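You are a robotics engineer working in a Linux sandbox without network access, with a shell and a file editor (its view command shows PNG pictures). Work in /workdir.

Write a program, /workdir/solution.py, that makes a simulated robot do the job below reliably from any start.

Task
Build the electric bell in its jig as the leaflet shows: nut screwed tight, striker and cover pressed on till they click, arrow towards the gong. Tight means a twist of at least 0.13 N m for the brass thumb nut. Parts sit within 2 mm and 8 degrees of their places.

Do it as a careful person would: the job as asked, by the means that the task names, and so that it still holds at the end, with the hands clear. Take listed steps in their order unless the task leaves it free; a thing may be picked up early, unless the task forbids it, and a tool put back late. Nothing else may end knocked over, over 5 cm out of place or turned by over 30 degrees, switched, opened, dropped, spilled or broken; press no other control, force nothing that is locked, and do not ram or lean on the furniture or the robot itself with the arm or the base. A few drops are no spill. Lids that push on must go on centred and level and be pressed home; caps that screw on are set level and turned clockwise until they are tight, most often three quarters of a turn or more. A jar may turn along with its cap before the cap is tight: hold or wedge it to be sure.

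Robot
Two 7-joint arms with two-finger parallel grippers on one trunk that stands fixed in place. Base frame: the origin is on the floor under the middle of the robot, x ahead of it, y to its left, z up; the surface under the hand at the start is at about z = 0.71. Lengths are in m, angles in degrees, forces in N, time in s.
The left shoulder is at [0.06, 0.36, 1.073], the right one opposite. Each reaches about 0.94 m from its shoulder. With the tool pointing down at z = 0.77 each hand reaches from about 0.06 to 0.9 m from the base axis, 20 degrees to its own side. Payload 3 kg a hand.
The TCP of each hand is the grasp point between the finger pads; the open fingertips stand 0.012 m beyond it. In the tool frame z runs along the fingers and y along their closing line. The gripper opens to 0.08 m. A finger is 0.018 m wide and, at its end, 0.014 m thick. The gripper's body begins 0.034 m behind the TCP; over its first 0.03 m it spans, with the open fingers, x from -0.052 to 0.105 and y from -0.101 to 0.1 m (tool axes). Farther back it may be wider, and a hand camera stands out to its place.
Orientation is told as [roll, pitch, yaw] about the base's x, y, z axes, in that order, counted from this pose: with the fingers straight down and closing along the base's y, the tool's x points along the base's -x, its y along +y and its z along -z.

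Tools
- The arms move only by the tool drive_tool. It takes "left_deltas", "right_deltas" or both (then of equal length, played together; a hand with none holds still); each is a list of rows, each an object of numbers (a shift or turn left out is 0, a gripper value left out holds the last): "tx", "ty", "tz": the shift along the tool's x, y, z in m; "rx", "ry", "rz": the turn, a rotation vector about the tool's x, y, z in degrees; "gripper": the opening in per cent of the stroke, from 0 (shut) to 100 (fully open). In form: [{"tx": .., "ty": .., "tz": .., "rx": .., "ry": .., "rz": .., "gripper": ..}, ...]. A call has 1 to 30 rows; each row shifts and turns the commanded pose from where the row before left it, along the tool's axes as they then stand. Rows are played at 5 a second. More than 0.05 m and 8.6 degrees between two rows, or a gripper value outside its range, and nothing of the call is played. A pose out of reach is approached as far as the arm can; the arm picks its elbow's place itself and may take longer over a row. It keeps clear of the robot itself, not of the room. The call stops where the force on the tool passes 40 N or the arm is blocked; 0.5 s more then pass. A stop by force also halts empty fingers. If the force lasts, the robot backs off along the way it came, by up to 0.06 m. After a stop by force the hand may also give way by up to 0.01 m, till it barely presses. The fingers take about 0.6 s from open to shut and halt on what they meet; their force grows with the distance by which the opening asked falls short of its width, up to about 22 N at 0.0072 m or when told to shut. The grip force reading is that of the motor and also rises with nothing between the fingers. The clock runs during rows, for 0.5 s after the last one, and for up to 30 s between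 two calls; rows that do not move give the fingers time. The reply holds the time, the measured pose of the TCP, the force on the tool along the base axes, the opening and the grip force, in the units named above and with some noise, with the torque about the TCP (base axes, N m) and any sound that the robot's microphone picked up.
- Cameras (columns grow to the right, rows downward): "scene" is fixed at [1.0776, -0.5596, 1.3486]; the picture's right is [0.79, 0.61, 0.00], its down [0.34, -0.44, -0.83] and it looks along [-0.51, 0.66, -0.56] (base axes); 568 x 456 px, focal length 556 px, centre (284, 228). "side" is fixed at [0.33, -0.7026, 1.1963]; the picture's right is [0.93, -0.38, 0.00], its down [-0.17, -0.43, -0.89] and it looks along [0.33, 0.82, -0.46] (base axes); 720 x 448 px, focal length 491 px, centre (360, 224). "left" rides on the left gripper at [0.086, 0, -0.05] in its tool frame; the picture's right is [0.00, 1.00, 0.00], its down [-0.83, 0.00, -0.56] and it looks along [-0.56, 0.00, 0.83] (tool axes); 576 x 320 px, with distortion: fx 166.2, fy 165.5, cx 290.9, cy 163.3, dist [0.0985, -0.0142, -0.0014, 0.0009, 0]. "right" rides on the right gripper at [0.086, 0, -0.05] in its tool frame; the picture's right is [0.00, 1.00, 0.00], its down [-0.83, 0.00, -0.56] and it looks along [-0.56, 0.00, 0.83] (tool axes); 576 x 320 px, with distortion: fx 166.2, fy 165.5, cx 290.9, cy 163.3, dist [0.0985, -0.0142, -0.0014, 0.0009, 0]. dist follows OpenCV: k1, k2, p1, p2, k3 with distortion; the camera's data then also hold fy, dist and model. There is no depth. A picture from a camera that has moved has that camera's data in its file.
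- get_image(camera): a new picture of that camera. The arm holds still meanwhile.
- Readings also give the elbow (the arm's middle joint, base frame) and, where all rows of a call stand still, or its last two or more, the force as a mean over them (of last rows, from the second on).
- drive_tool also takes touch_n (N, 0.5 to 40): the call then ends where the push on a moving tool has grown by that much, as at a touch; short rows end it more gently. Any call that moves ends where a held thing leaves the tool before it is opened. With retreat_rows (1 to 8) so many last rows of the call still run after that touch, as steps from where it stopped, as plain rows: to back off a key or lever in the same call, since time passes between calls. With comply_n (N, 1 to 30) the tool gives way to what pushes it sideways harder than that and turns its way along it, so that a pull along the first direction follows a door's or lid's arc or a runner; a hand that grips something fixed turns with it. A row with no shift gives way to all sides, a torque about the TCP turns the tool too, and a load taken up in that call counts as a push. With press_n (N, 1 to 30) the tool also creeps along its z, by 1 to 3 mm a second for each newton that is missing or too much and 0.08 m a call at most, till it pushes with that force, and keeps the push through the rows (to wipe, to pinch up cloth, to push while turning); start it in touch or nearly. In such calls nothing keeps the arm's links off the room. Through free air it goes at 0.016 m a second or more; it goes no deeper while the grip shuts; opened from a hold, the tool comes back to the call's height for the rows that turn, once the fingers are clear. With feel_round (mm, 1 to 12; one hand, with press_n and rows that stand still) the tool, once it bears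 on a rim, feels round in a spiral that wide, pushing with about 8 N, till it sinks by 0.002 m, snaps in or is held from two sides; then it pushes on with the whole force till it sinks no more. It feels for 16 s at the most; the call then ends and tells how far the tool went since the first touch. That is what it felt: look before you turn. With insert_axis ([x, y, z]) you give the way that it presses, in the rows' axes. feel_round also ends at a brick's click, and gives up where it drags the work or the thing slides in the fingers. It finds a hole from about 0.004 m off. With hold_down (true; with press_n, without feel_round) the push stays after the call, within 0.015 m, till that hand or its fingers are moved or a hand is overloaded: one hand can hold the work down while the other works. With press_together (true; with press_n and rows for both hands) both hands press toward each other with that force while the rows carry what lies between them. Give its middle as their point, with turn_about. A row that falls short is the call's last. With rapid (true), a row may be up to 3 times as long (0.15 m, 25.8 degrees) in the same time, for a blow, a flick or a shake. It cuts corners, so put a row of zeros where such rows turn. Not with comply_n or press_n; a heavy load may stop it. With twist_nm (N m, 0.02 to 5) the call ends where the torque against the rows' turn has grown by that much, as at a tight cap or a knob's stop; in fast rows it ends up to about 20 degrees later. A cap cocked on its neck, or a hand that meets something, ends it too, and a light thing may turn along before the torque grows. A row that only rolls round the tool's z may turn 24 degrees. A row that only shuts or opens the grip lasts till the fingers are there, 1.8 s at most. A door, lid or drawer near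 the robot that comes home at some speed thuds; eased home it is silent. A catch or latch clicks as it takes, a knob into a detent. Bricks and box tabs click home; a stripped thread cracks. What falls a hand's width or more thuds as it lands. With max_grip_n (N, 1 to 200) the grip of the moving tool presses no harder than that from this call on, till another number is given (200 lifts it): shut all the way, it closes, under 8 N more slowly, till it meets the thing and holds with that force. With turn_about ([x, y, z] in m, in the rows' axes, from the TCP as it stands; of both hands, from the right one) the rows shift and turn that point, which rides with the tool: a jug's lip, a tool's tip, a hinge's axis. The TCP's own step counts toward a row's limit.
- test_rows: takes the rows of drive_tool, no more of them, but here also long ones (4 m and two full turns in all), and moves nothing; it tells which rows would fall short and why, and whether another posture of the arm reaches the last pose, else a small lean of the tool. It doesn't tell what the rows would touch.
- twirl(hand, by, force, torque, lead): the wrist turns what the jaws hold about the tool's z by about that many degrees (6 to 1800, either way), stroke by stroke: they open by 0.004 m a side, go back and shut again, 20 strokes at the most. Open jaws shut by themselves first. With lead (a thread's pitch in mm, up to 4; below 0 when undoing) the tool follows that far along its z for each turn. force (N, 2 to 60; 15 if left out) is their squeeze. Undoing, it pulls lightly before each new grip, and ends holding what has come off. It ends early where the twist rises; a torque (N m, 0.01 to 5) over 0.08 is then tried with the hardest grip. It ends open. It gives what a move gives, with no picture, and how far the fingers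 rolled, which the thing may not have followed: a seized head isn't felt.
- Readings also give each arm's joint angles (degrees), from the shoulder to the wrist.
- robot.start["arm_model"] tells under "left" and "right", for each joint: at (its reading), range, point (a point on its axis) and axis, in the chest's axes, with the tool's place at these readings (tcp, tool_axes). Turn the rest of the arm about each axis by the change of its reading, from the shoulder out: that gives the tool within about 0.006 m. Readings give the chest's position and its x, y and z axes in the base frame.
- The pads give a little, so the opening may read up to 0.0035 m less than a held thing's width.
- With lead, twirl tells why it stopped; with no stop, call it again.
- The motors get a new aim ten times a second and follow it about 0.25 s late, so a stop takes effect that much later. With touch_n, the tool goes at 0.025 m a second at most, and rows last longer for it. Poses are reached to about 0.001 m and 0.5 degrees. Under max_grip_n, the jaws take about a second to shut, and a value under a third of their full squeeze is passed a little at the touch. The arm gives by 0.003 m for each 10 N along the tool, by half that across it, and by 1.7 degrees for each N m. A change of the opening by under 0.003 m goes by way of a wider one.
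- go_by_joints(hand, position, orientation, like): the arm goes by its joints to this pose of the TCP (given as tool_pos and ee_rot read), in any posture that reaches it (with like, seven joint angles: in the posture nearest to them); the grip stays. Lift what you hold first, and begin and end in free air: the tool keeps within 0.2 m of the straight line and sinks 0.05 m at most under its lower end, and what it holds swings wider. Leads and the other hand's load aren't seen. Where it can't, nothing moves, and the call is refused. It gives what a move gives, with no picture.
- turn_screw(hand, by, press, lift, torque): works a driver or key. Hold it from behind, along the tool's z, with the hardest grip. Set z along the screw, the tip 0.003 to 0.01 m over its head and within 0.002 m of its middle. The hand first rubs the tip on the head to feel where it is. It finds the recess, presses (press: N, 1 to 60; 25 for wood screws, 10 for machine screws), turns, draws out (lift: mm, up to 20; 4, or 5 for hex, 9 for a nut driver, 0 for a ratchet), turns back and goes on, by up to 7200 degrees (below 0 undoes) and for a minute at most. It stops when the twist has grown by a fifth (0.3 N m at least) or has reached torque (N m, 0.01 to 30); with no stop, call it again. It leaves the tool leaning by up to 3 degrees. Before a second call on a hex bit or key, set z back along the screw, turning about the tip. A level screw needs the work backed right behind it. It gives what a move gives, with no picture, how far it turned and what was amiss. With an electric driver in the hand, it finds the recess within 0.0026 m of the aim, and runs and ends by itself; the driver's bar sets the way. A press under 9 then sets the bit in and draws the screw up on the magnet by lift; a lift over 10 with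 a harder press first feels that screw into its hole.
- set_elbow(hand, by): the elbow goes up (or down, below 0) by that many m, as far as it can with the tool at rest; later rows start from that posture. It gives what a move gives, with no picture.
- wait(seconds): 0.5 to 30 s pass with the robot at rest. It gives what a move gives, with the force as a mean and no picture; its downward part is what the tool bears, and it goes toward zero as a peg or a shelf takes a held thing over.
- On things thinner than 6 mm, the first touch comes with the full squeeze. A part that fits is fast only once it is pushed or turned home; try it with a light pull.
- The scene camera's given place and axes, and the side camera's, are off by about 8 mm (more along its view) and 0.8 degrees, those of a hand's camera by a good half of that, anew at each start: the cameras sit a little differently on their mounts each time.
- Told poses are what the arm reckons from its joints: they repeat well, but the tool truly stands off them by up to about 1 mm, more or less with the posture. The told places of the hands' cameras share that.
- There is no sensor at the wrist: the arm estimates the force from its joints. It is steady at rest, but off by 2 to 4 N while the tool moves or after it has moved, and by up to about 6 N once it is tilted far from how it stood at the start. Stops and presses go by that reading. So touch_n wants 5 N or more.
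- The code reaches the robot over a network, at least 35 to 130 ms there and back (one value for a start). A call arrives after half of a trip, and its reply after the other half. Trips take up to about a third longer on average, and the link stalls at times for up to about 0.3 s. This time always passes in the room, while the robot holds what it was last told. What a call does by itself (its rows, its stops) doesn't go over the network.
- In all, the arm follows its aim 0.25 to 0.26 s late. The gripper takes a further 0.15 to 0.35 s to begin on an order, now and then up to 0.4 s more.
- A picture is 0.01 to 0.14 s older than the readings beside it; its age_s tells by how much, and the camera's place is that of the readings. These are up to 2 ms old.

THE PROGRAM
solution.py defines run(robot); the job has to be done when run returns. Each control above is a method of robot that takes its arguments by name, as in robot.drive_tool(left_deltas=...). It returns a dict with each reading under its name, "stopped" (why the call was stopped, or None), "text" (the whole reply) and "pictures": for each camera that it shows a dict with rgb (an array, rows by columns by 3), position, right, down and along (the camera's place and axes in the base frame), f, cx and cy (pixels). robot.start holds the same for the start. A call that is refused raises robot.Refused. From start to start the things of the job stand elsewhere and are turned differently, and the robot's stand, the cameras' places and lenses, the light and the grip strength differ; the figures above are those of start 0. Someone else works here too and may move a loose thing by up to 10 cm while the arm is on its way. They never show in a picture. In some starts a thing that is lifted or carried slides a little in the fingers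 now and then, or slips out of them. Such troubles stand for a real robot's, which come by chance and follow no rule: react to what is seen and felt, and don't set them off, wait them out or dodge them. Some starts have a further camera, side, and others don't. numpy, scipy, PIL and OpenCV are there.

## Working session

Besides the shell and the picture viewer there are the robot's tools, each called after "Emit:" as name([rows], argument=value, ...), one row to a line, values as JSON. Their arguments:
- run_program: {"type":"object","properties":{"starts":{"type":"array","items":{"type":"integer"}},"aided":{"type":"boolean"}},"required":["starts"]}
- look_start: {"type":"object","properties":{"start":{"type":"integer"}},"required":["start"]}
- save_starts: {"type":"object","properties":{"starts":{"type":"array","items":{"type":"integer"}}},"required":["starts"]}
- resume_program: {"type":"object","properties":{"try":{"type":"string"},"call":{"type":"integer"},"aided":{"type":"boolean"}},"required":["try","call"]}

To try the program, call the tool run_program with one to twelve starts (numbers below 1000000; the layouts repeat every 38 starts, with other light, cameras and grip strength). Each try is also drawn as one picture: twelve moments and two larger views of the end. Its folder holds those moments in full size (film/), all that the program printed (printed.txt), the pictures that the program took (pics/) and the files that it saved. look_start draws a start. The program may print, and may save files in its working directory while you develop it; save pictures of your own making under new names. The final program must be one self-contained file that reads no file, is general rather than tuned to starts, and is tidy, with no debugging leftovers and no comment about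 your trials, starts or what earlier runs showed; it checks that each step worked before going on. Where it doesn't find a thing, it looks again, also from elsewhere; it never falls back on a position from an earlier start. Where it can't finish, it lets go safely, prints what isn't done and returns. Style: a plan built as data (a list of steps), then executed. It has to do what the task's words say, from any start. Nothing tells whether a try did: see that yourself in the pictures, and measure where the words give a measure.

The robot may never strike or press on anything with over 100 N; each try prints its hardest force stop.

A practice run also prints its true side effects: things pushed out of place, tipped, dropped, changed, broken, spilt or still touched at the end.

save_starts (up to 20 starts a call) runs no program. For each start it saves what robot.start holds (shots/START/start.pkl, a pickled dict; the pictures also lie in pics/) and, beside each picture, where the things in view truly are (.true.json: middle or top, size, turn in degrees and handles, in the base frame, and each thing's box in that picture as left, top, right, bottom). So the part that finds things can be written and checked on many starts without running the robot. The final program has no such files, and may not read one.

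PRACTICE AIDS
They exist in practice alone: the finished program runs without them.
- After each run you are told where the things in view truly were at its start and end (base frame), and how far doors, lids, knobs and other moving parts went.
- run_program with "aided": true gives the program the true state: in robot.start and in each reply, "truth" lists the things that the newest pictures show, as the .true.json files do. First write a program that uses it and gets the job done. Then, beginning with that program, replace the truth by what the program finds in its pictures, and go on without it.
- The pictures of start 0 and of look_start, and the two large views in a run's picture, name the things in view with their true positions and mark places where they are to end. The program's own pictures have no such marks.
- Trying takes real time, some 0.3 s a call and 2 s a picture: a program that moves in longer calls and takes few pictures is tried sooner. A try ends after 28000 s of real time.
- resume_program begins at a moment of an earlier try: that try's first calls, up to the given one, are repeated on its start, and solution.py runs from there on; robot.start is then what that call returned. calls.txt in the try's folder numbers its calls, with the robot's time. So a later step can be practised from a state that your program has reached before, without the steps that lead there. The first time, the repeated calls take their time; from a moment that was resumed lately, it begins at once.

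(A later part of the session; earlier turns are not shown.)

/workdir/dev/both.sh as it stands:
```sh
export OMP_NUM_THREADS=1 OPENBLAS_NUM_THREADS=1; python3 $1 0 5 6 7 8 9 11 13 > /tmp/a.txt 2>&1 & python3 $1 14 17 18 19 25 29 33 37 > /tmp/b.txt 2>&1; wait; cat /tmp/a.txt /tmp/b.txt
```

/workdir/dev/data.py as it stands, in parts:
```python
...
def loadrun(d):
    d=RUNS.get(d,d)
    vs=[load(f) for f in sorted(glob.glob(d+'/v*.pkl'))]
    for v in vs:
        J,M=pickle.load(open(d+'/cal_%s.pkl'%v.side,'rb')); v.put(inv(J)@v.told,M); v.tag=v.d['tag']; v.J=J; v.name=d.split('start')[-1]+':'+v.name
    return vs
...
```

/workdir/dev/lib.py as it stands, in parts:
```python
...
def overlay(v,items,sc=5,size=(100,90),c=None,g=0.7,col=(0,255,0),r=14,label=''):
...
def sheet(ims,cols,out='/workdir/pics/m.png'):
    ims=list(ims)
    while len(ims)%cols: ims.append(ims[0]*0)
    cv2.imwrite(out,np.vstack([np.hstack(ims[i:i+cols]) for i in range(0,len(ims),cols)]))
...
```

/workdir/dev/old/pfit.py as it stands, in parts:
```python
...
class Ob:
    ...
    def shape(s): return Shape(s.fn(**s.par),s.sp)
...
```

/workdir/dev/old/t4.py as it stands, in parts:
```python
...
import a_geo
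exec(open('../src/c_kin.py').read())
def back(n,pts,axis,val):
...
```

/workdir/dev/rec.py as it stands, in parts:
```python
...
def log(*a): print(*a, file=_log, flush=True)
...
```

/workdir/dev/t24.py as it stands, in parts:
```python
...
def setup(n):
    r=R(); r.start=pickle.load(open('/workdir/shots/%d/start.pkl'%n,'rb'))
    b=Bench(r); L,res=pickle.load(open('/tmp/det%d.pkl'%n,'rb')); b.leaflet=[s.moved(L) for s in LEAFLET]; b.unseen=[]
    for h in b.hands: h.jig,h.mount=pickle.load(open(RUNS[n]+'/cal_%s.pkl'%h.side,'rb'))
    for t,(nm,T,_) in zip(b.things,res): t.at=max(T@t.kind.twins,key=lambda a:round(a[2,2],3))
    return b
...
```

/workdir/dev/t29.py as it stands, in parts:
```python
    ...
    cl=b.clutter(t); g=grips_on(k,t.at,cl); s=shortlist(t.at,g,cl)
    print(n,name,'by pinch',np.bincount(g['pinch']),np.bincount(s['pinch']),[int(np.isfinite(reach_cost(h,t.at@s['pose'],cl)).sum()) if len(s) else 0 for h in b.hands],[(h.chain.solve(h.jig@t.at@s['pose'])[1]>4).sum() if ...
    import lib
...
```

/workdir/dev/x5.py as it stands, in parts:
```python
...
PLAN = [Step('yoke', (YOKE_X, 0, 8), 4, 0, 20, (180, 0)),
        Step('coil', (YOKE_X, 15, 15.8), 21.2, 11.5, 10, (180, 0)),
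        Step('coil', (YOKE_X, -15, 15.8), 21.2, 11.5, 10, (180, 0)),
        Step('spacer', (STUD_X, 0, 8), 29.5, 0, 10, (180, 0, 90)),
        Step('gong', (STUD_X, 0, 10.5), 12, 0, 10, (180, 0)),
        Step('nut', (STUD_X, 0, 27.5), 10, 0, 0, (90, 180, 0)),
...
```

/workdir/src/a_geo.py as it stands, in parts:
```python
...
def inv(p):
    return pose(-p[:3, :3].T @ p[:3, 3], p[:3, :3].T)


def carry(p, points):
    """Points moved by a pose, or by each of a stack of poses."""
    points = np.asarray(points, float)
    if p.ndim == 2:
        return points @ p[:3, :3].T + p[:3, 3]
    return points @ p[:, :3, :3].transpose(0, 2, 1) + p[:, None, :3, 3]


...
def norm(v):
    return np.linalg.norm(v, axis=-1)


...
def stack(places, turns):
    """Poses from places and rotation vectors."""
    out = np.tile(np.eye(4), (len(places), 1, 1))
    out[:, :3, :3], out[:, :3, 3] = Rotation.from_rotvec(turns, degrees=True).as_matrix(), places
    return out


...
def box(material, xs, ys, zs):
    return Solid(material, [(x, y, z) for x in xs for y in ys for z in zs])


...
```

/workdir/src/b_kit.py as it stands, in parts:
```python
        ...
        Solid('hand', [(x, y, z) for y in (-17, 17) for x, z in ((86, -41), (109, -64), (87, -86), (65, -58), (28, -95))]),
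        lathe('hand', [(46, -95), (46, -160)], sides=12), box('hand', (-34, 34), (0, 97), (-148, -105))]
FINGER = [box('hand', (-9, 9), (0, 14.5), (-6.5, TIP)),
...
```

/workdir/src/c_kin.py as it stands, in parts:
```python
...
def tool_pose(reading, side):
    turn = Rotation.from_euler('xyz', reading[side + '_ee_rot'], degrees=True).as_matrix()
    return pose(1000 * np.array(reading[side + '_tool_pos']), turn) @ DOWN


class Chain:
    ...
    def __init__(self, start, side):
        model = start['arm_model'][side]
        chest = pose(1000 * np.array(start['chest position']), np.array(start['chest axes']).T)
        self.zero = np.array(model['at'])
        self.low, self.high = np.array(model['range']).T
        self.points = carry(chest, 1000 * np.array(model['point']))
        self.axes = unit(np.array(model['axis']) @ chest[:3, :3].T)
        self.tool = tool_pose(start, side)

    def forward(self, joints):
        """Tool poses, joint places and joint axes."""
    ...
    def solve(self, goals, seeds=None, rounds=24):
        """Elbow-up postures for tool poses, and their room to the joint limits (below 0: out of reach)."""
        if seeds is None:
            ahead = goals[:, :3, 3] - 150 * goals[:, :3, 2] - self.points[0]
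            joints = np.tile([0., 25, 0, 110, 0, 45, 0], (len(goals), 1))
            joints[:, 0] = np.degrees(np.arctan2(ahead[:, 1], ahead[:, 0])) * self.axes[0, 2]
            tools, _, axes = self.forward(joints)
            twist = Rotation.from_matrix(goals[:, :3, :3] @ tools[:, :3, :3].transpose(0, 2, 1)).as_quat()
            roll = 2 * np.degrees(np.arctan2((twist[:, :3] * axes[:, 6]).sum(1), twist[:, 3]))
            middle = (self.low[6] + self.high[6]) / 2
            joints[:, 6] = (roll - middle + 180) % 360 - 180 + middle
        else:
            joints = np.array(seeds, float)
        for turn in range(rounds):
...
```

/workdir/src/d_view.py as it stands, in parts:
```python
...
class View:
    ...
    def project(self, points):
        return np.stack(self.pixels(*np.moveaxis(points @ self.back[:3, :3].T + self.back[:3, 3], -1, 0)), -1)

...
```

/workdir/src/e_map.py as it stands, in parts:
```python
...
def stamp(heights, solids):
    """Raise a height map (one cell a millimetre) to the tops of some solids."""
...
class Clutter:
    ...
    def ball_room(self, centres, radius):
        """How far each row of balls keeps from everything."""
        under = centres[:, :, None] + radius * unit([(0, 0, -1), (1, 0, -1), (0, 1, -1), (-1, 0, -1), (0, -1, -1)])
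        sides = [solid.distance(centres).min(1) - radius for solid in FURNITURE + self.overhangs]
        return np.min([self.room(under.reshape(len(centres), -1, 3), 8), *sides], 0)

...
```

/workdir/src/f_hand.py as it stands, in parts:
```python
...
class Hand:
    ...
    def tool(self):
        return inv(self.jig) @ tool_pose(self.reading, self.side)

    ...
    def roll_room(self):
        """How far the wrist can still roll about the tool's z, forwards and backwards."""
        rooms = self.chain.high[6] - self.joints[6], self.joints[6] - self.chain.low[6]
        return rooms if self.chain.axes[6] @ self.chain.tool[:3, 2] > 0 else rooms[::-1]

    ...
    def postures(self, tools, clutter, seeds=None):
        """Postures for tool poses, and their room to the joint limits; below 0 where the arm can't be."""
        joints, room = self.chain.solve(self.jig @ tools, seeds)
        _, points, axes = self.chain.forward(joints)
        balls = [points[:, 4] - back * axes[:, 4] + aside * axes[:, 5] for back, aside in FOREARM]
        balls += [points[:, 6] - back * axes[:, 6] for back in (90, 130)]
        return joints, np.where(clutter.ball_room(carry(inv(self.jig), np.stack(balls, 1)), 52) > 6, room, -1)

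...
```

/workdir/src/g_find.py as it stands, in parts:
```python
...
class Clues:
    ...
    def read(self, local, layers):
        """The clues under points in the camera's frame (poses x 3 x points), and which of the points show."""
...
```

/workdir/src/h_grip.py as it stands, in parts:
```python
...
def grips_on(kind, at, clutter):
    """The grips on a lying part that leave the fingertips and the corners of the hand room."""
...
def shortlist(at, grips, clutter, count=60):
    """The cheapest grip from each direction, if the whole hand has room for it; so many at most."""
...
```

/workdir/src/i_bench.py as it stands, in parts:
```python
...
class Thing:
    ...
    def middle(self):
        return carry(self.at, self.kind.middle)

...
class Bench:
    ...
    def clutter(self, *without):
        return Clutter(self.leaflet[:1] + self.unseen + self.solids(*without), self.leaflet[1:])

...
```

```bash
cd /workdir; cat dev/x5.py; cat dev/data.py dev/lib.py dev/lg.sh; ls runs | tail -30; ls /tmp/det*.pkl
```

```text
from collections import namedtuple
Step = namedtuple('Step', 'part seat rise short lean facings')
PLAN = [Step('yoke', (YOKE_X, 0, 8), 4, 0, 20, (180, 0)),
        Step('coil', (YOKE_X, 15, 15.8), 21.2, 11.5, 10, (180, 0)),
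        Step('coil', (YOKE_X, -15, 15.8), 21.2, 11.5, 10, (180, 0)),
        Step('spacer', (STUD_X, 0, 8), 29.5, 0, 10, (180, 0, 90)),
        Step('gong', (STUD_X, 0, 10.5), 12, 0, 10, (180, 0)),
        Step('nut', (STUD_X, 0, 27.5), 10, 0, 0, (90, 180, 0)),
        Step('striker', (PILLAR_X, 0, 38), 6.5, 0, 20, (180, 0, 90, 270)),
        Step('cover', (COVER_X, 0, 8), 42, 0, 20, (180, 0, 90, 270))]
JIG = Shape(LANDMARKS.solids[:4] + BASE[1:6], 1.5)
def one(b, step):
    thing = [t for t in b.things if t.kind.name == step.part and not t.built][0]; kind = thing.kind
    log('STEP', step.part, thing.middle, angle(thing.at[:3, 2], EZ))
    plan = building_grip(step, kind, thing.at, [(h, 0.3 * (h is not b.active)) for h in b.hands], b.clutter(thing))
    if plan is None: print('no grip', step.part); return False
    hand = plan[1]
    views = b.inspect(thing, hand); b.find([thing], views, thing.middle)
    if thing.at is None: print('lost', step.part); return False
    cost, hand, grip, seat = building_grip(step, kind, thing.at, [(hand, 0)], b.clutter(thing))
    log(' grip', hand.side, cost, grip['turn'], grip['lean'], grip['aside'], grip['gap'], grip['pose'][:3, 3], 'at', thing.middle, angle(thing.at[:3, 2], EZ), thing.quality)
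    tool = thing.at @ grip['pose']
    hand.travel(tool @ pose((0, 0, -APPROACH)), b.clutter())
    views.append(hand.look())
    at, share = refine(kind, thing.at, views, (1.5, 1.5), (1, 1, .2, .2, .2, 3))
    log(' last look', carry(at, kind.middle), share)
    tool = at @ grip['pose']
    hand.drive(between(hand.goal, tool @ pose((0, 0, -APPROACH + 20)), 10, 4), grip['width'] + grip['gap'])
    hand.drive(between(hand.goal, tool, 3, 4), touch_n=7)
    hand.trim(tool)
    hand.grip(0)
    held = inv(hand.tool) @ at
    thing.at = None
    hand.drive(between(hand.goal, shifted(hand.goal, (0, 0, 30)), 8, 4))
    hand.load = carry(held, kind.feet)
    clutter = b.clutter()
    hover = shifted(seat, (0, 0, step.rise + 22 + 10 * (step.part == 'yoke'))) @ inv(held)
    hand.travel(hover, clutter)
    for up in (4,):
        hand.move(shifted(seat, (0, 0, step.rise + up)) @ inv(held), 8)
        v = hand.look()
        mine = [s.moved(v.tool @ held) for s in kind.solids]
        D, q = refine(JIG, np.eye(4), [v], (3, 2, 1.5, 1.5), (1, 1, 1, .2, .2, .3), mine + b.solids())
        P, q2 = refine(kind, v.tool @ held, [v], (3, 2, 1.5, 1.5), (.5, .5, .5, .5, 2, .5), PILLAR)
        log(' hover jig', carry(D, step.seat) - step.seat, rotvec(D), q, 'part', carry(P, kind.middle) - carry(v.tool @ held, kind.middle), rotvec(P @ inv(v.tool @ held)), q2)
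        pickle.dump((v.n, v.tool @ held, P, D, step.part), open('h%03d.pkl' % v.n, 'wb'))
        held = inv(v.tool) @ P
    goal = D @ seat @ inv(held)
    hand.move(shifted(goal, (0, 0, step.rise + 2)), 4); hand.trim(shifted(goal, (0, 0, step.rise + 2)))
    off = hand.goal[:3, 3] - hand.tool[:3, 3]
    end = shifted(goal, (off[0], off[1], step.short - 1.5 * (step.short == 0)))
    stop = hand.drive(between(hand.goal, end, 1.2, 4), touch_n=8)
    left = hand.tool[2, 3] - goal[2, 3]
    log(' inserted, left', left, stop)
    if step.part == 'nut':
        hand.look()
        for k in range(4):
            r = hand.call('twirl', by=720, force=20, torque=0.2, lead=1)
            log(r['text'])
            hand.look()
            if 'twist' in extra(r) or r['stopped']: break
    elif left > step.short + 1.5:
        hand.look()
        hand.drive([hand.goal] * 3, press_n=12, feel_round=3)
        log(' felt, left', hand.tool[2, 3] - goal[2, 3], (hand.tool - goal)[:2, 3])
        if hand.tool[2, 3] - goal[2, 3] > step.short + 1.5:
            hand.drive(between(hand.goal, shifted(hand.goal, (0, 0, step.short - (hand.tool[2, 3] - goal[2, 3]) - 4 * (step.short == 0))), 1, 4), touch_n=15)
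            log(' again, left', hand.tool[2, 3] - goal[2, 3])
    hand.grip(grip['width'] + 7); hand.load = None
    hand.drive(between(hand.goal, hand.goal @ pose((0, 0, -35)), 8, 4))
    thing.at = seat
    if step.part in ('striker', 'cover'):
        hand.grip(0)
        top = pose(step.seat) @ pose((0, 0, {'striker': 11.6, 'cover': 47}[step.part] + TIP)) @ spin(180) @ DOWN
        hand.move(shifted(top, (0, 0, 10)), 8)
        hand.drive(between(hand.goal, shifted(top, (0, 0, -3)), 1, 4), touch_n=6)
        for f in (10, 15, 20, 25, 30):
            hand.drive([hand.goal] * 6, press_n=f)
            log(' press', f, hand.tool[2, 3] - top[2, 3])
        hand.move(shifted(top, (0, 0, 40)), 8)
    views = b.inspect(thing, hand)
    at, share = refine(kind, seat, views, (4, 3, 2, 1.5, 1.5), (2, 2, 3, 3, 3, 5), PILLAR + b.solids(thing))
    log(' check', at[:3, 3], rotvec(at @ inv(seat)), share)
    pickle.dump(([v.n for v in views], at, step.part), open('c%03d.pkl' % views[0].n, 'wb'))
    thing.built = True
    return True
def run(robot):
    robot = Spy(robot); b = Bench(robot); robot.hands = {h.side: h for h in b.hands}
    b.start(robot.start['pictures'])
    pickle.dump({h.side: (h.jig, h.mount) for h in b.hands}, open('cal.pkl', 'wb'))
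    for t in b.things: log(t.kind.name, None if t.at is None else (t.middle, round(angle(t.at[:3, 2], EZ))), t.quality)
    for step in PLAN:
        one(b, step)
    print(round(time.time() - _t0), resource.getrusage(0).ru_maxrss // 1024)
from lib import *
import truth
RUNS={n:'/workdir/runs/009_start%d'%n for n in(5,6,8,13)}
RUNS.update({n:'/workdir/runs/010_start%d'%n for n in(0,7,9,11,14,17,18,19,25,29,33,37)})
def loadrun(d):
    d=RUNS.get(d,d)
    vs=[load(f) for f in sorted(glob.glob(d+'/v*.pkl'))]
    for v in vs:
        J,M=pickle.load(open(d+'/cal_%s.pkl'%v.side,'rb')); v.put(inv(J)@v.told,M); v.tag=v.d['tag']; v.J=J; v.name=d.split('start')[-1]+':'+v.name
    return vs
def things(vs,name):
    """truth entries (jig frame centre, yaw, tilt) for a name"""
    J=vs[0].J; c=np.round((J[:3,3]-(35,23,0))/50)*50+(35,23,0); out={}
    for v in vs:
        for t in v.d['truth'] or []:
            if t['name']==name: out[tuple(t['centre'])]=(truth.rel(t,c),(t['yaw']+270)%360-180,t['tilt'])
    return list(out.values())
def closeups(vs,name):
    out=[]
    for c,yaw,tilt in things(vs,name):
        w=[v for v in vs if v.tag==name and norm(v.project(c[None])[0]-v.centre)<12]
        if w: out.append((c,yaw,tilt,w))
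    return out
import sys,glob,pickle,os,time,json
for _f in sorted(glob.glob('/workdir/src/[a-z]_*.py')): exec(compile(open(_f).read(),_f,'exec'),globals())
np.set_printoptions(precision=2,suppress=True,linewidth=170)
def load(f):
    d=pickle.load(open(f,'rb')); v=View(d['picture'],d['told'],d['opening']); v.m0=v.mount
    v.d=d; v.side=d['side']; v.name=os.path.basename(f)[:-4]; v.put(inv(d['jig'])@v.told,d['mount']); return v
def overlay(v,items,sc=5,size=(100,90),c=None,g=0.7,col=(0,255,0),r=14,label=''):
    uvs=[]
    for sh,T in items:
        i,_=sh.edges(carry(inv(T),v.eye)); P=carry(T,sh.points[i]); P=P[carry(v.back,P)[:,2]>10]; uvs.append(v.project(P))
    if c is None: c=(uvs[0].min(0)+uvs[0].max(0))/2
    elif len(c)==3: c=v.project(np.array([c],float))[0]
    o=np.array(c)-np.array(size)/2
    im=cv2.warpAffine(v.rgb,np.array([[sc,0,-o[0]*sc],[0,sc,-o[1]*sc]],float),(int(size[0]*sc),int(size[1]*sc)),flags=cv2.INTER_CUBIC)
    im=(255*(im/255.)**g).astype(np.uint8)[:,:,::-1].copy()
    for uv in uvs:
        for u in (uv-o)*sc: cv2.circle(im,(int(u[0]*16),int(u[1]*16)),r,col,-1,cv2.LINE_AA,4)
    cv2.putText(im,getattr(v,'name','')+' '+label,(3,14),0,.45,(0,255,255),1)
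    return im
def full(v,items,sc=1.5,**k): return overlay(v,items,sc,(576,320),(288,160),r=k.pop('r',8),**k)
def sheet(ims,cols,out='/workdir/pics/m.png'):
    ims=list(ims)
    while len(ims)%cols: ims.append(ims[0]*0)
    cv2.imwrite(out,np.vstack([np.hstack(ims[i:i+cols]) for i in range(0,len(ims),cols)]))
def ortho(v,xs,ys,z,res=0.5):
    X,Y=np.meshgrid(np.arange(*xs,res),np.arange(ys[1],ys[0],-res))
    return sample(v.rgb,v.project(np.stack([X,Y,X*0+z],-1)),cv2.INTER_CUBIC)[:,:,::-1].copy()
#!/bin/bash
# lg.sh run from-pattern [to-pattern]
sed -n "/$2/,/${3:-ZZZZ}/p" /workdir/runs/$1/log.txt | grep -v '^  view\| g80  ->\|^left_\|^right_\|^time\|^chest\|joints allow.*XX' | sed -E 's/(left|right) joints allow a turn about the tool.s z of: \[[^]]*\]( \| )?//; s/the force on the tool changed by as much as was asked.*/TOUCH/; s/ +/ /g' | cut -c1-${W:-330}
002_start1
004_start0
005_start2
006_start21
007_start0
008_start0
009_start13
009_start5
009_start6
009_start8
010_start0
010_start11
010_start14
010_start17
010_start18
010_start19
010_start25
010_start29
010_start33
010_start37
010_start7
010_start9
011_start1
011_start2
011_start29
012_start29
013_start1
/tmp/det0.pkl
/tmp/det11.pkl
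/tmp/det13.pkl
/tmp/det14.pkl
/tmp/det17.pkl
/tmp/det18.pkl
/tmp/det19.pkl
/tmp/det25.pkl
/tmp/det29.pkl
/tmp/det33.pkl
/tmp/det37.pkl
/tmp/det5.pkl
/tmp/det6.pkl
/tmp/det7.pkl
/tmp/det8.pkl
/tmp/det9.pkl
```

```bash
cd /workdir/dev; cat > t30.py <<'E'
from t24 import *
for n,name,x in ((17,'yoke',-216),(18,'striker',-190),(19,'striker',-140),(33,'striker',-227),(37,'coil',-237),(7,'yoke',-205)):
    b=setup(n); t=min([t for t in b.things if t.kind.name==name],key=lambda t:abs(t.middle[0]-x)); k=t.kind
    order=[s.part for s in PLAN]
    for o in b.things:
        if o.kind.name in order and order.index(o.kind.name)<order.index(name): o.at=None
    cl=b.clutter(t); g=grips_on(k,t.at,cl); s=shortlist(t.at,g,cl)
    print(n,name,t.middle.round(),'axes x',t.at[:3,0].round(1),'z',t.at[:3,2].round(1),'by pinch',np.bincount(g['pinch']),np.bincount(s['pinch']))
    if not len(s): continue
    for h in b.hands:
        tools=t.at@s['pose']
        j,room=h.chain.solve(h.jig@tools)
        _,points,axes=h.chain.forward(j)
        balls=[points[:,4]-back*axes[:,4]+aside*axes[:,5] for back,aside in FOREARM]+[points[:,6]-back*axes[:,6] for back in (90,130)]
        B=carry(inv(h.jig),np.stack(balls,1))
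        br=np.array([cl.ball_room(B[:,[i]],52) for i in range(B.shape[1])]).T
        ok=room>4
        print('  ',h.side,'reachable',ok.sum(),'of',len(ok),'ball ok',(ok&(br.min(1)>6)).sum())
        if ok.any():
            i=np.flatnonzero(ok)[br[ok].min(1).argmax()]
            print('     best',j[i].round(),br[i].round(),'tool x',tools[i][:3,0].round(1),'z',tools[i][:3,2].round(1)); print('     balls',B[i].round().tolist())
E
python3 t30.py
```

```text
17 yoke [-216.  130.  -10.] axes x [0.1 0.1 1. ] z [ 0.4  0.9 -0.1] by pinch [] []
18 striker [-190.   97.    5.] axes x [-1.  -0.1  0.1] z [0.  0.6 0.8] by pinch [] []
19 striker [-140.  130.   -8.] axes x [-1.  -0.2  0.1] z [0.1 0.  1. ] by pinch [543 131] [14  6]
   right reachable 0 of 20 ball ok 0
   left reachable 19 of 20 ball ok 0
     best [ 15.  54.   4.  91.  25.  30. -83.] [-94. -28.  18.  51.  -1.  74. -26. -64.] tool x [-0.9 -0.2 -0.3] z [ 0.3  0.  -1. ]
     balls [[-97.0, 204.0, -57.0], [-113.0, 161.0, 9.0], [-166.0, 121.0, 55.0], [-209.0, 76.0, 113.0], [-235.0, 33.0, 175.0], [-160.0, 38.0, 198.0], [-112.0, 135.0, 11.0], [-101.0, 137.0, -27.0]]
33 striker [-227.  108.    0.] axes x [-0.2  1.  -0. ] z [-0.  0.  1.] by pinch [734 396] [11 22]
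   right reachable 0 of 33 ball ok 0
   left reachable 33 of 33 ball ok 0
     best [ 13.  46.  -2. 100. -28.  50. -43.] [-59.   8.  39.  44.  14.  65. -23. -59.] tool x [-0.9 -0.2  0.4] z [-0.4 -0.1 -0.9]
     balls [[-139.0, 200.0, -22.0], [-147.0, 156.0, 45.0], [-186.0, 140.0, 114.0], [-216.0, 112.0, 188.0], [-232.0, 73.0, 257.0], [-171.0, 29.0, 235.0], [-209.0, 78.0, 29.0], [-225.0, 73.0, -7.0]]
37 coil [-237.  142.   -3.] axes x [ 0.9  0.4 -0. ] z [-0.4  0.9  0. ] by pinch [250] [14]
   right reachable 0 of 14 ball ok 0
   left reachable 14 of 14 ball ok 0
     best [ 15.  57.  -3.  87. -17.  25.  49.] [-94. -30. -92.  11. -27. -29. -20. -59.] tool x [ 0.3 -0.9 -0.3] z [-0.1  0.2 -1. ]
     balls [[-224.0, 195.0, -57.0], [-232.0, 148.0, 7.0], [-274.0, 125.0, 72.0], [-306.0, 90.0, 142.0], [-323.0, 47.0, 209.0], [-255.0, 13.0, 192.0], [-235.0, 137.0, 17.0], [-240.0, 147.0, -22.0]]
7 yoke [-205.  132.  -10.] axes x [-0.1  0.1  1. ] z [-0.4  0.9 -0.1] by pinch [78 94  0  1] [10  6]
   right reachable 2 of 16 ball ok 2
     best [  41.   82.   -2.   46.  -16.   25. -151.] [296. 247. 194. 123.  71.  70.  48.  55.] tool x [-0.4  0.8  0.5] z [-0.2  0.5 -0.9]
     balls [[52.0, -195.0, 333.0], [13.0, -146.0, 284.0], [-46.0, -132.0, 231.0], [-103.0, -103.0, 175.0], [-149.0, -61.0, 124.0], [-101.0, -3.0, 144.0], [-171.0, 48.0, 167.0], [-164.0, 29.0, 202.0]]
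   left reachable 16 of 16 ball ok 0
     best [  16.   53.   -0.   94.   -3.   29. -137.] [-95. -28. -20.   2. -24. -14. -27. -67.] tool x [-0.4  0.9  0.1] z [-0.   0.1 -1. ]
     balls [[-188.0, 203.0, -58.0], [-200.0, 160.0, 9.0], [-248.0, 135.0, 69.0], [-286.0, 101.0, 136.0], [-306.0, 61.0, 203.0], [-232.0, 36.0, 200.0], [-208.0, 136.0, 10.0], [-208.0, 139.0, -30.0]]
```

View /workdir/start0/pics/000_scene.png

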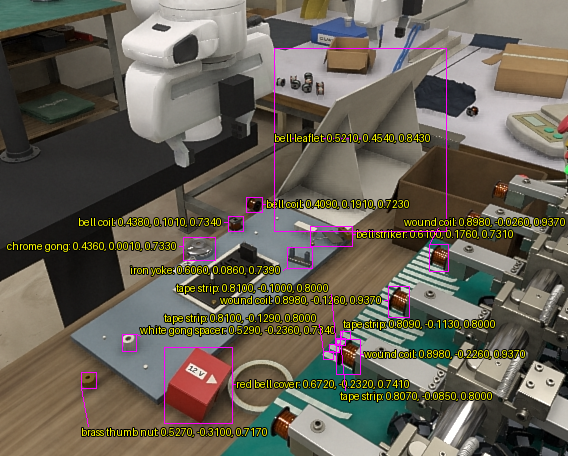

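View /workdir/start0/pics/000_side.png

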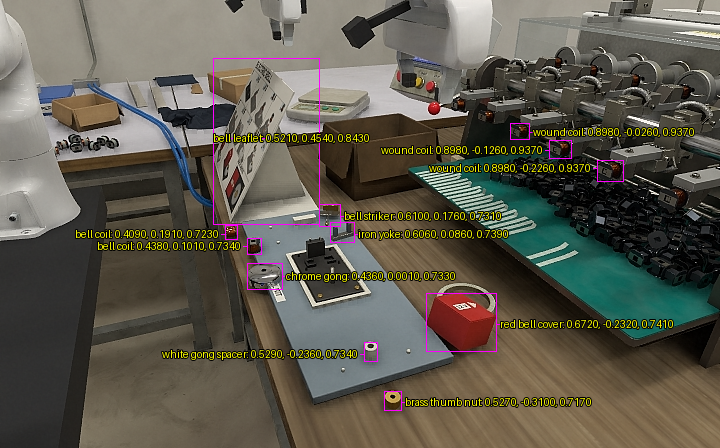

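```bash
cd /workdir/dev; cat > t31.py <<'E'
from t24 import *
b=setup(7)
for h in b.hands:
    print(h.side); c=h.chain
    for i in range(7): print(i,c.zero[i],c.low[i],c.high[i],c.points[i].round(),c.axes[i].round(2))
    print(c.tool.round(2))
E
python3 t31.py; ls /workdir/runs/013_start1 /workdir/runs/013_start1/film
```

```text
right
0 10.84 -164.0 164.0 [  60. -360. 1073.] [0. 0. 1.]
1 7.09 -99.0 99.0 [  60. -360. 1073.] [-0.19  0.98  0.  ]
2 4.98 -164.0 164.0 [  98. -353. 1386.] [0.12 0.02 0.99]
3 122.97 6.0 174.0 [ 177. -330. 1376.] [-0.27  0.96  0.01]
4 -0.79 -164.0 164.0 [ 510. -234. 1192.] [ 0.74  0.21 -0.64]
5 50.0 -33.0 179.0 [ 510. -234. 1192.] [-0.28  0.96  0.  ]
6 16.28 -209.0 119.0 [ 595. -209. 1085.] [-0.  0. -1.]
[[  -1.     0.     0.   594.9]
 [   0.     1.     0.  -209.2]
 [  -0.     0.    -1.   985.5]
 [   0.     0.     0.     1. ]]
left
0 6.19 -164.0 164.0 [  60.  360. 1073.] [ 0.  0. -1.]
1 -12.88 -99.0 99.0 [  60.  360. 1073.] [0.11 0.99 0.  ]
2 7.64 -164.0 164.0 [ -10.  368. 1381.] [ 0.22 -0.02 -0.97]
3 137.68 6.0 174.0 [  68.  348. 1399.] [0.24 0.97 0.03]
4 2.15 -164.0 164.0 [ 421.  267. 1247.] [-0.8   0.18  0.57]
5 55.15 -33.0 179.0 [ 421.  267. 1247.] [ 0.21  0.98 -0.  ]
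6 12.41 -209.0 119.0 [ 507.  248. 1140.] [0. 0. 1.]
[[  -1.    -0.    -0.   506.7]
 [  -0.     1.    -0.   248. ]
 [   0.    -0.    -1.  1040.1]
 [   0.     0.     0.     1. ]]
/workdir/runs/013_start1:
calls.txt
film
film.png
log.txt
pics
printed.txt
solution.py

/workdir/runs/013_start1/film:
00_0s.png
01_26s.png
02_46s.png
03_101s.png
04_128s.png
05_154s.png
06_195s.png
07_228s.png
08_285s.png
09_356s.png
10_489s.png
11_630s.png
```

```bash
cd /workdir; ls runs/010_start7/film runs/010_start7/pics | head -40; python3 - <<'E'
import cv2,glob,numpy as np
fs=sorted(glob.glob('/workdir/runs/010_start7/film/*.png'))
ims=[cv2.imread(f) for f in fs]; print(ims[0].shape)
ims=[cv2.resize(i,None,fx=.8,fy=.8) for i in ims[:6]]
cv2.imwrite('/workdir/pics/m.png',np.vstack([np.hstack(ims[:3]),np.hstack(ims[3:])]))
E
```

```text
runs/010_start7/film:
00_0s.png
01_12s.png
02_19s.png
03_31s.png
04_44s.png
05_62s.png
06_68s.png
07_81s.png
08_93s.png
09_107s.png
10_115s.png
11_122s.png

runs/010_start7/pics:
000_left.json
000_left.png
000_right.json
000_right.png
000_scene.json
000_scene.png
000_side.json
000_side.png
005_right.json
005_right.png
009_right.json
009_right.png
012_right.json
012_right.png
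016_right.json
016_right.png
020_right.json
020_right.png
023_right.json
023_right.png
027_right.json
027_right.png
030_right.json
030_right.png
034_right.json
(400, 640, 3)
```

View /workdir/pics/m.png

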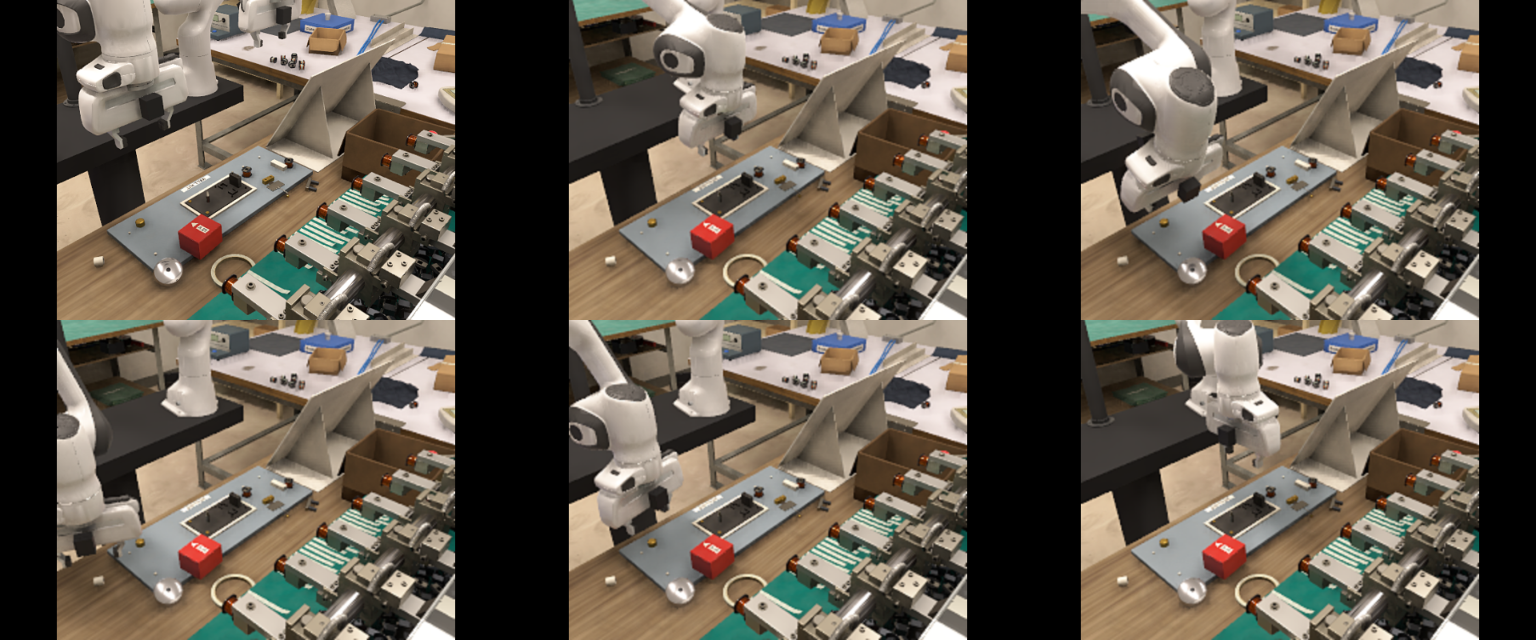

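```bash
cd /workdir; python3 - <<'E'
import cv2,glob,numpy as np
fs=sorted(glob.glob('/workdir/runs/010_start7/film/*.png'))
ims=[cv2.imread(f)[:,70:570] for f in fs]
ims=ims[6:]
cv2.imwrite('/workdir/pics/m.png',np.vstack([np.hstack(ims[:3]),np.hstack(ims[3:])]))
E
```

```text
(no output)
```

View /workdir/pics/m.png

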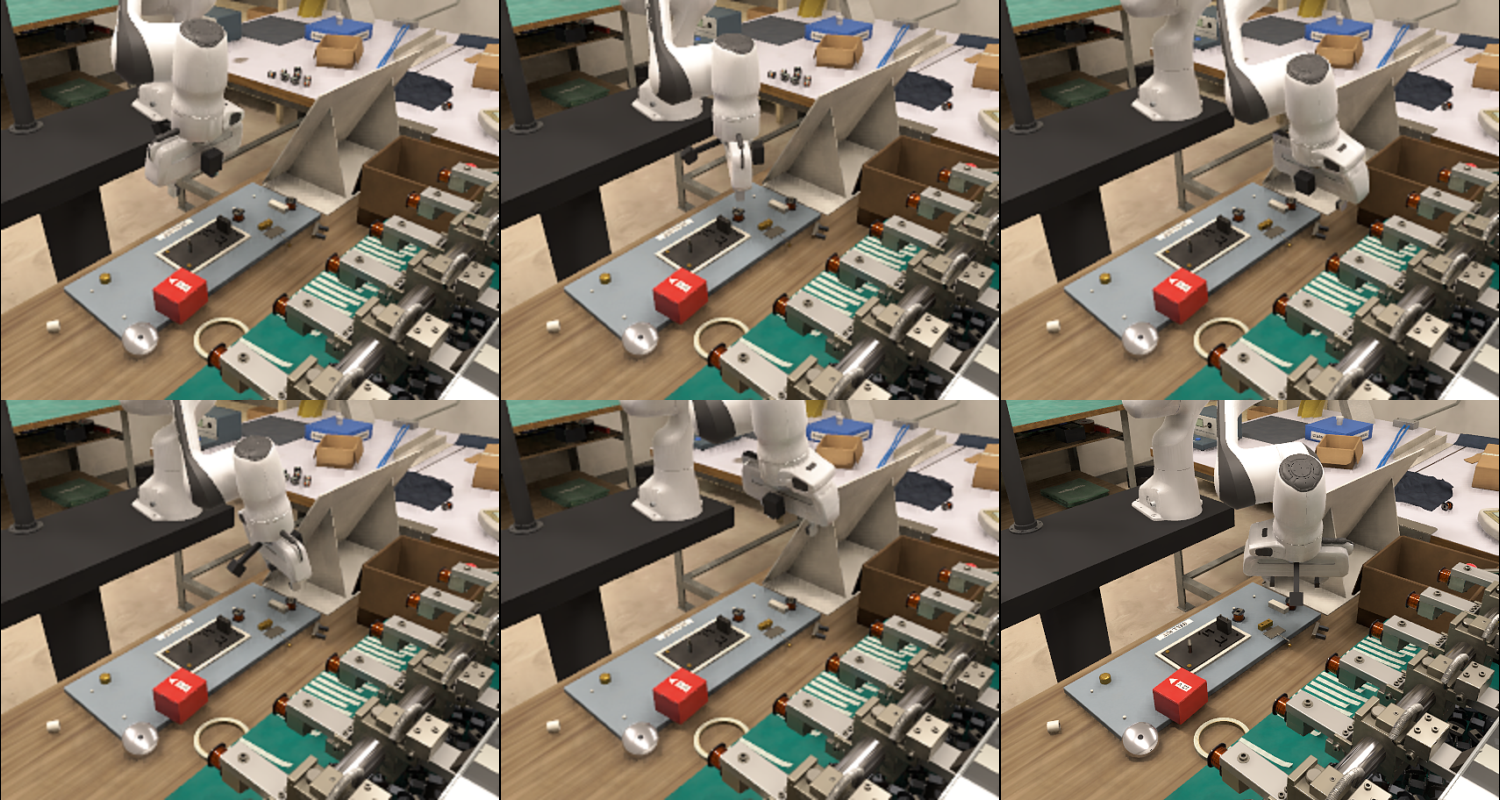

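```bash
cd /workdir; python3 - <<'E'
import re
def sub(f,a,b):
    s=open(f).read(); assert s.count(a)==1,(f,a,s.count(a)); open(f,'w').write(s.replace(a,b))
sub('src/c_kin.py',"        self.tool = tool_pose(start, side)\n","        self.tool = tool_pose(start, side)\n        self.sense = np.sign(self.axes[6] @ self.tool[:3, 2])          # the arms are mirror images\n")
sub('src/c_kin.py',"* self.axes[0, 2]","* self.sense")
sub('src/f_hand.py',"return rooms if self.chain.axes[6] @ self.chain.tool[:3, 2] > 0 else rooms[::-1]","return rooms if self.chain.sense > 0 else rooms[::-1]")
sub('src/f_hand.py',"        balls = [points[:, 4] - back","        axes = axes * self.chain.sense\n        balls = [points[:, 4] - back")
sub('src/b_kit.py',"box('hand', (-34, 34), (0, 97), (-148, -105))","box('hand', (-34, 34), (-97, 97), (-148, -105))")
E
cat > dev/ed.py <<'E'
def sub(f,a,b):
    f='/workdir/src/'+f; s=open(f).read(); assert s.count(a)==1,(f,a,s.count(a)); open(f,'w').write(s.replace(a,b))
E
cd dev; time bash both.sh t28.py
```

```text
0 coil  [[-218. -127.   -1.] tilt 89] move c2.3 g1.1 gap14 r lean 50->29 to [-140.   10.   12.] tilt 10 (1.6s); direct 2.7
0 nut  [[284.  -7.  -8.] tilt 179] move c5.2 g4.4 gap14 r lean 50->31 to [140.   0.  11.] tilt 98 (2.3s); [[140.   0.  10.] tilt 90] move c4.8 g4.1 gap14 l lean 40->30 to [140.  -0.  10.] tilt 19 (1.1s); direct 1.9
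0 striker  [[-204.   74.    7.] tilt 8] move c2.8 g0.5 gap14 r lean 16->33 to [160.   0.  17.] tilt 8 (1.1s); direct 0.1
5 coil  [[-143. -127.   -1.] tilt 90] move c2.2 g1.1 gap14 r lean 51->29 to [-140.   10.   12.] tilt 10 (1.2s); direct 2.7
5 nut  [[259. -14.  -4.] tilt 80] move c5.7 g4.6 gap14 r lean 25->43 to [160. -10.   9.] tilt 11 (1.0s); direct 1.9
6 yoke  [[-244.  130.  -10.] tilt 95] move c2.2 g0.5 gap14 r lean 9->8 to [150. -40.   5.] tilt 96 (0.4s); [[150. -40.   5.] tilt 96] move c3.6 g2.5 gap14 l lean 56->33 to [150. -40.  15.] tilt 6 (0.6s); direct 0.0
6 coil  direct 5.1
7 yoke  [[-205.  132.  -10.] tilt 95] push c-1.1 l by [46. 12.] z[-0.5  0.  -0.9] (1.4s); [[-162.  143.  -10.] tilt 95] move c1.7 g0.5 gap14 l lean 1->1 to [-120.  180.  -10.] tilt 96 (1.0s); [[-120.  180.  -10.] tilt 96] move c1.4 g0.3 gap14 l lean 1->1 to [-120.  180.  -10.] tilt 96 (0.8s); [[-120.  180.  -10.] tilt 96] move c1.4 g0.3 gap14 l lean 1->1 to [-120.  180.  -10.] tilt 96 (0.8s); [[-120.  180.  -10.] tilt 96] move c1.4 g0.3 gap14 l lean 1->1 to [-120.  180.  -10.] tilt 96 (0.8s);
7 coil  direct 6.1
7 spacer  [[309. -32.  -6.] tilt 89] move c5.7 g3.8 gap14 r lean 49->31 to [190.  -0.  10.] tilt 8 (1.0s); direct 0.1
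8 coil  [[-233. -120.   -2.] tilt 90] move c4.2 g2.8 gap14 r lean 20->51 to [-140.   10.   13.] tilt 18 (1.6s); direct 2.7
9 coil  [[-171.  138.   -3.] tilt 89] move c0.6 g0.0 gap14 l lean 0->4 to [-140.   40.   12.] tilt 90 (1.3s); [[-140.   40.   12.] tilt 90] move c4.1 g2.7 gap14 r lean 14->48 to [140.  10.  14.] tilt 25 (1.1s); direct 2.7
9 striker  direct 4.8
11 yoke  [[-214.  124.    8.] tilt 21] move c2.8 g1.0 gap14 r lean 35->38 to [150.  30.  15.] tilt 6 (0.7s); direct 0.0
11 coil  direct 6.5
11 striker  [[-216.    7.   12.] tilt 16] move c2.5 g0.2 gap14 r lean 4->28 to [160.   0.  17.] tilt 8 (0.9s); direct 0.1
13 coil  [[-162. -120.   -5.] tilt 0] move c1.7 g0.1 gap14 r lean 0->0 to [-140.    0.   10.] tilt 0 (2.4s); direct 2.7
13 striker  [[-218.   34.    9.] tilt 13] move c2.8 g0.5 gap14 l lean 11->33 to [160.   0.  17.] tilt 8 (0.9s); direct 0.1
14 coil  [[ 10. 126.  -2.] tilt 89] move c1.7 g0.9 gap14 r lean 9->0 to [-140.   40.   12.] tilt 90 (1.8s); [[-140.   40.   12.] tilt 90] move c5.0 g2.7 gap14 l lean 14->48 to [-170.  190.   -1.] tilt 25 (1.8s); direct 5.6
17 yoke  [[-216.  130.  -10.] tilt 96] STUCK
17 coil  [[-211. -117.   -5.] tilt 0] move c1.3 g0.1 gap14 r lean 0->0 to [-140.   10.   10.] tilt 0 (2.7s); direct 2.7
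17 coil  [[ -24. -116.   -5.] tilt 0] move c1.3 g0.1 gap14 r lean 0->0 to [-140.   10.   10.] tilt 0 (2.3s); direct 2.7
18 coil  [[-224.   -5.   10.] tilt 0] move c1.2 g0.1 gap14 r lean 5->4 to [-140.   10.   10.] tilt 0 (2.4s); direct 2.7
18 striker  [[-190.   97.    5.] tilt 37] STUCK
19 coil  [[133. 172.  -1.] tilt 16] move c1.3 g0.1 gap14 r lean 1->14 to [140.  40.  10.] tilt 0 (1.4s); direct 2.7
25 coil  [[-162.  136.   -1.] tilt 90] move c0.6 g0.0 gap14 l lean 0->0 to [-140.   40.   14.] tilt 90 (1.3s); [[-140.   40.   14.] tilt 90] move c2.3 g1.4 gap14 r lean 54->24 to [-140.   40.   12.] tilt 10 (1.0s); direct 2.7
29 coil  [[-218.  123.   -2.] tilt 90] move c1.0 g0.3 gap14 r lean 19->19 to [-140.   40.   12.] tilt 90 (1.4s); [[-140.   40.   12.] tilt 90] move c4.1 g2.7 gap14 r lean 14->48 to [140. -40.  14.] tilt 25 (1.5s); direct 2.7
33 coil  [[-250.  -51.   10.] tilt 0] move c1.5 g0.4 gap14 l lean 20->19 to [-140.   20.   10.] tilt 0 (2.2s); direct 2.9
37 coil  [[-237.  142.   -3.] tilt 89] move c4.9 g3.5 gap8 l lean 17->15 to [140. -20.  12.] tilt 90 (1.1s); [[140. -20.  12.] tilt 90] move c2.0 g1.0 gap14 l lean 49->29 to [140. -20.  12.] tilt 10 (1.2s); direct 2.7
real	1m30.570s
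user	2m57.354s
sys	0m1.236s
```

```bash
cd /workdir/dev; cat > t32.py <<'E'
from t24 import *
ims=[]
for n,name,x in ((17,'yoke',-216),(18,'striker',-190),(7,'yoke',-205),(37,'coil',-237)):
    b=setup(n); t=min([t for t in b.things if t.kind.name==name],key=lambda t:abs(t.middle[0]-x)); k=t.kind
    order=[s.part for s in PLAN]
    for o in b.things:
        if o.kind.name in order and order.index(o.kind.name)<order.index(name): o.at=None
    H=stamp(b.clutter().heights.copy(),b.leaflet[1:])
    A=H[750-380:750-80,450-20:450+260].T[::-1]
    im=cv2.applyColorMap((np.clip(np.log(A+20)/np.log(200),0,1)*255).astype(np.uint8),cv2.COLORMAP_JET)
    ims.append(cv2.resize(im,None,fx=1.5,fy=1.5,interpolation=0))
    vs=[v for v in loadrun(n) if v.tag!='survey']
    v=min(vs,key=lambda v:norm(v.project(t.middle[None])[0]-v.centre))
    ims.append(overlay(v,[],sc=3,size=(150,140),c=t.middle))
sheet(ims[::2]+ims[1::2],4)
E
python3 t32.py
```

```text
(no output)
```

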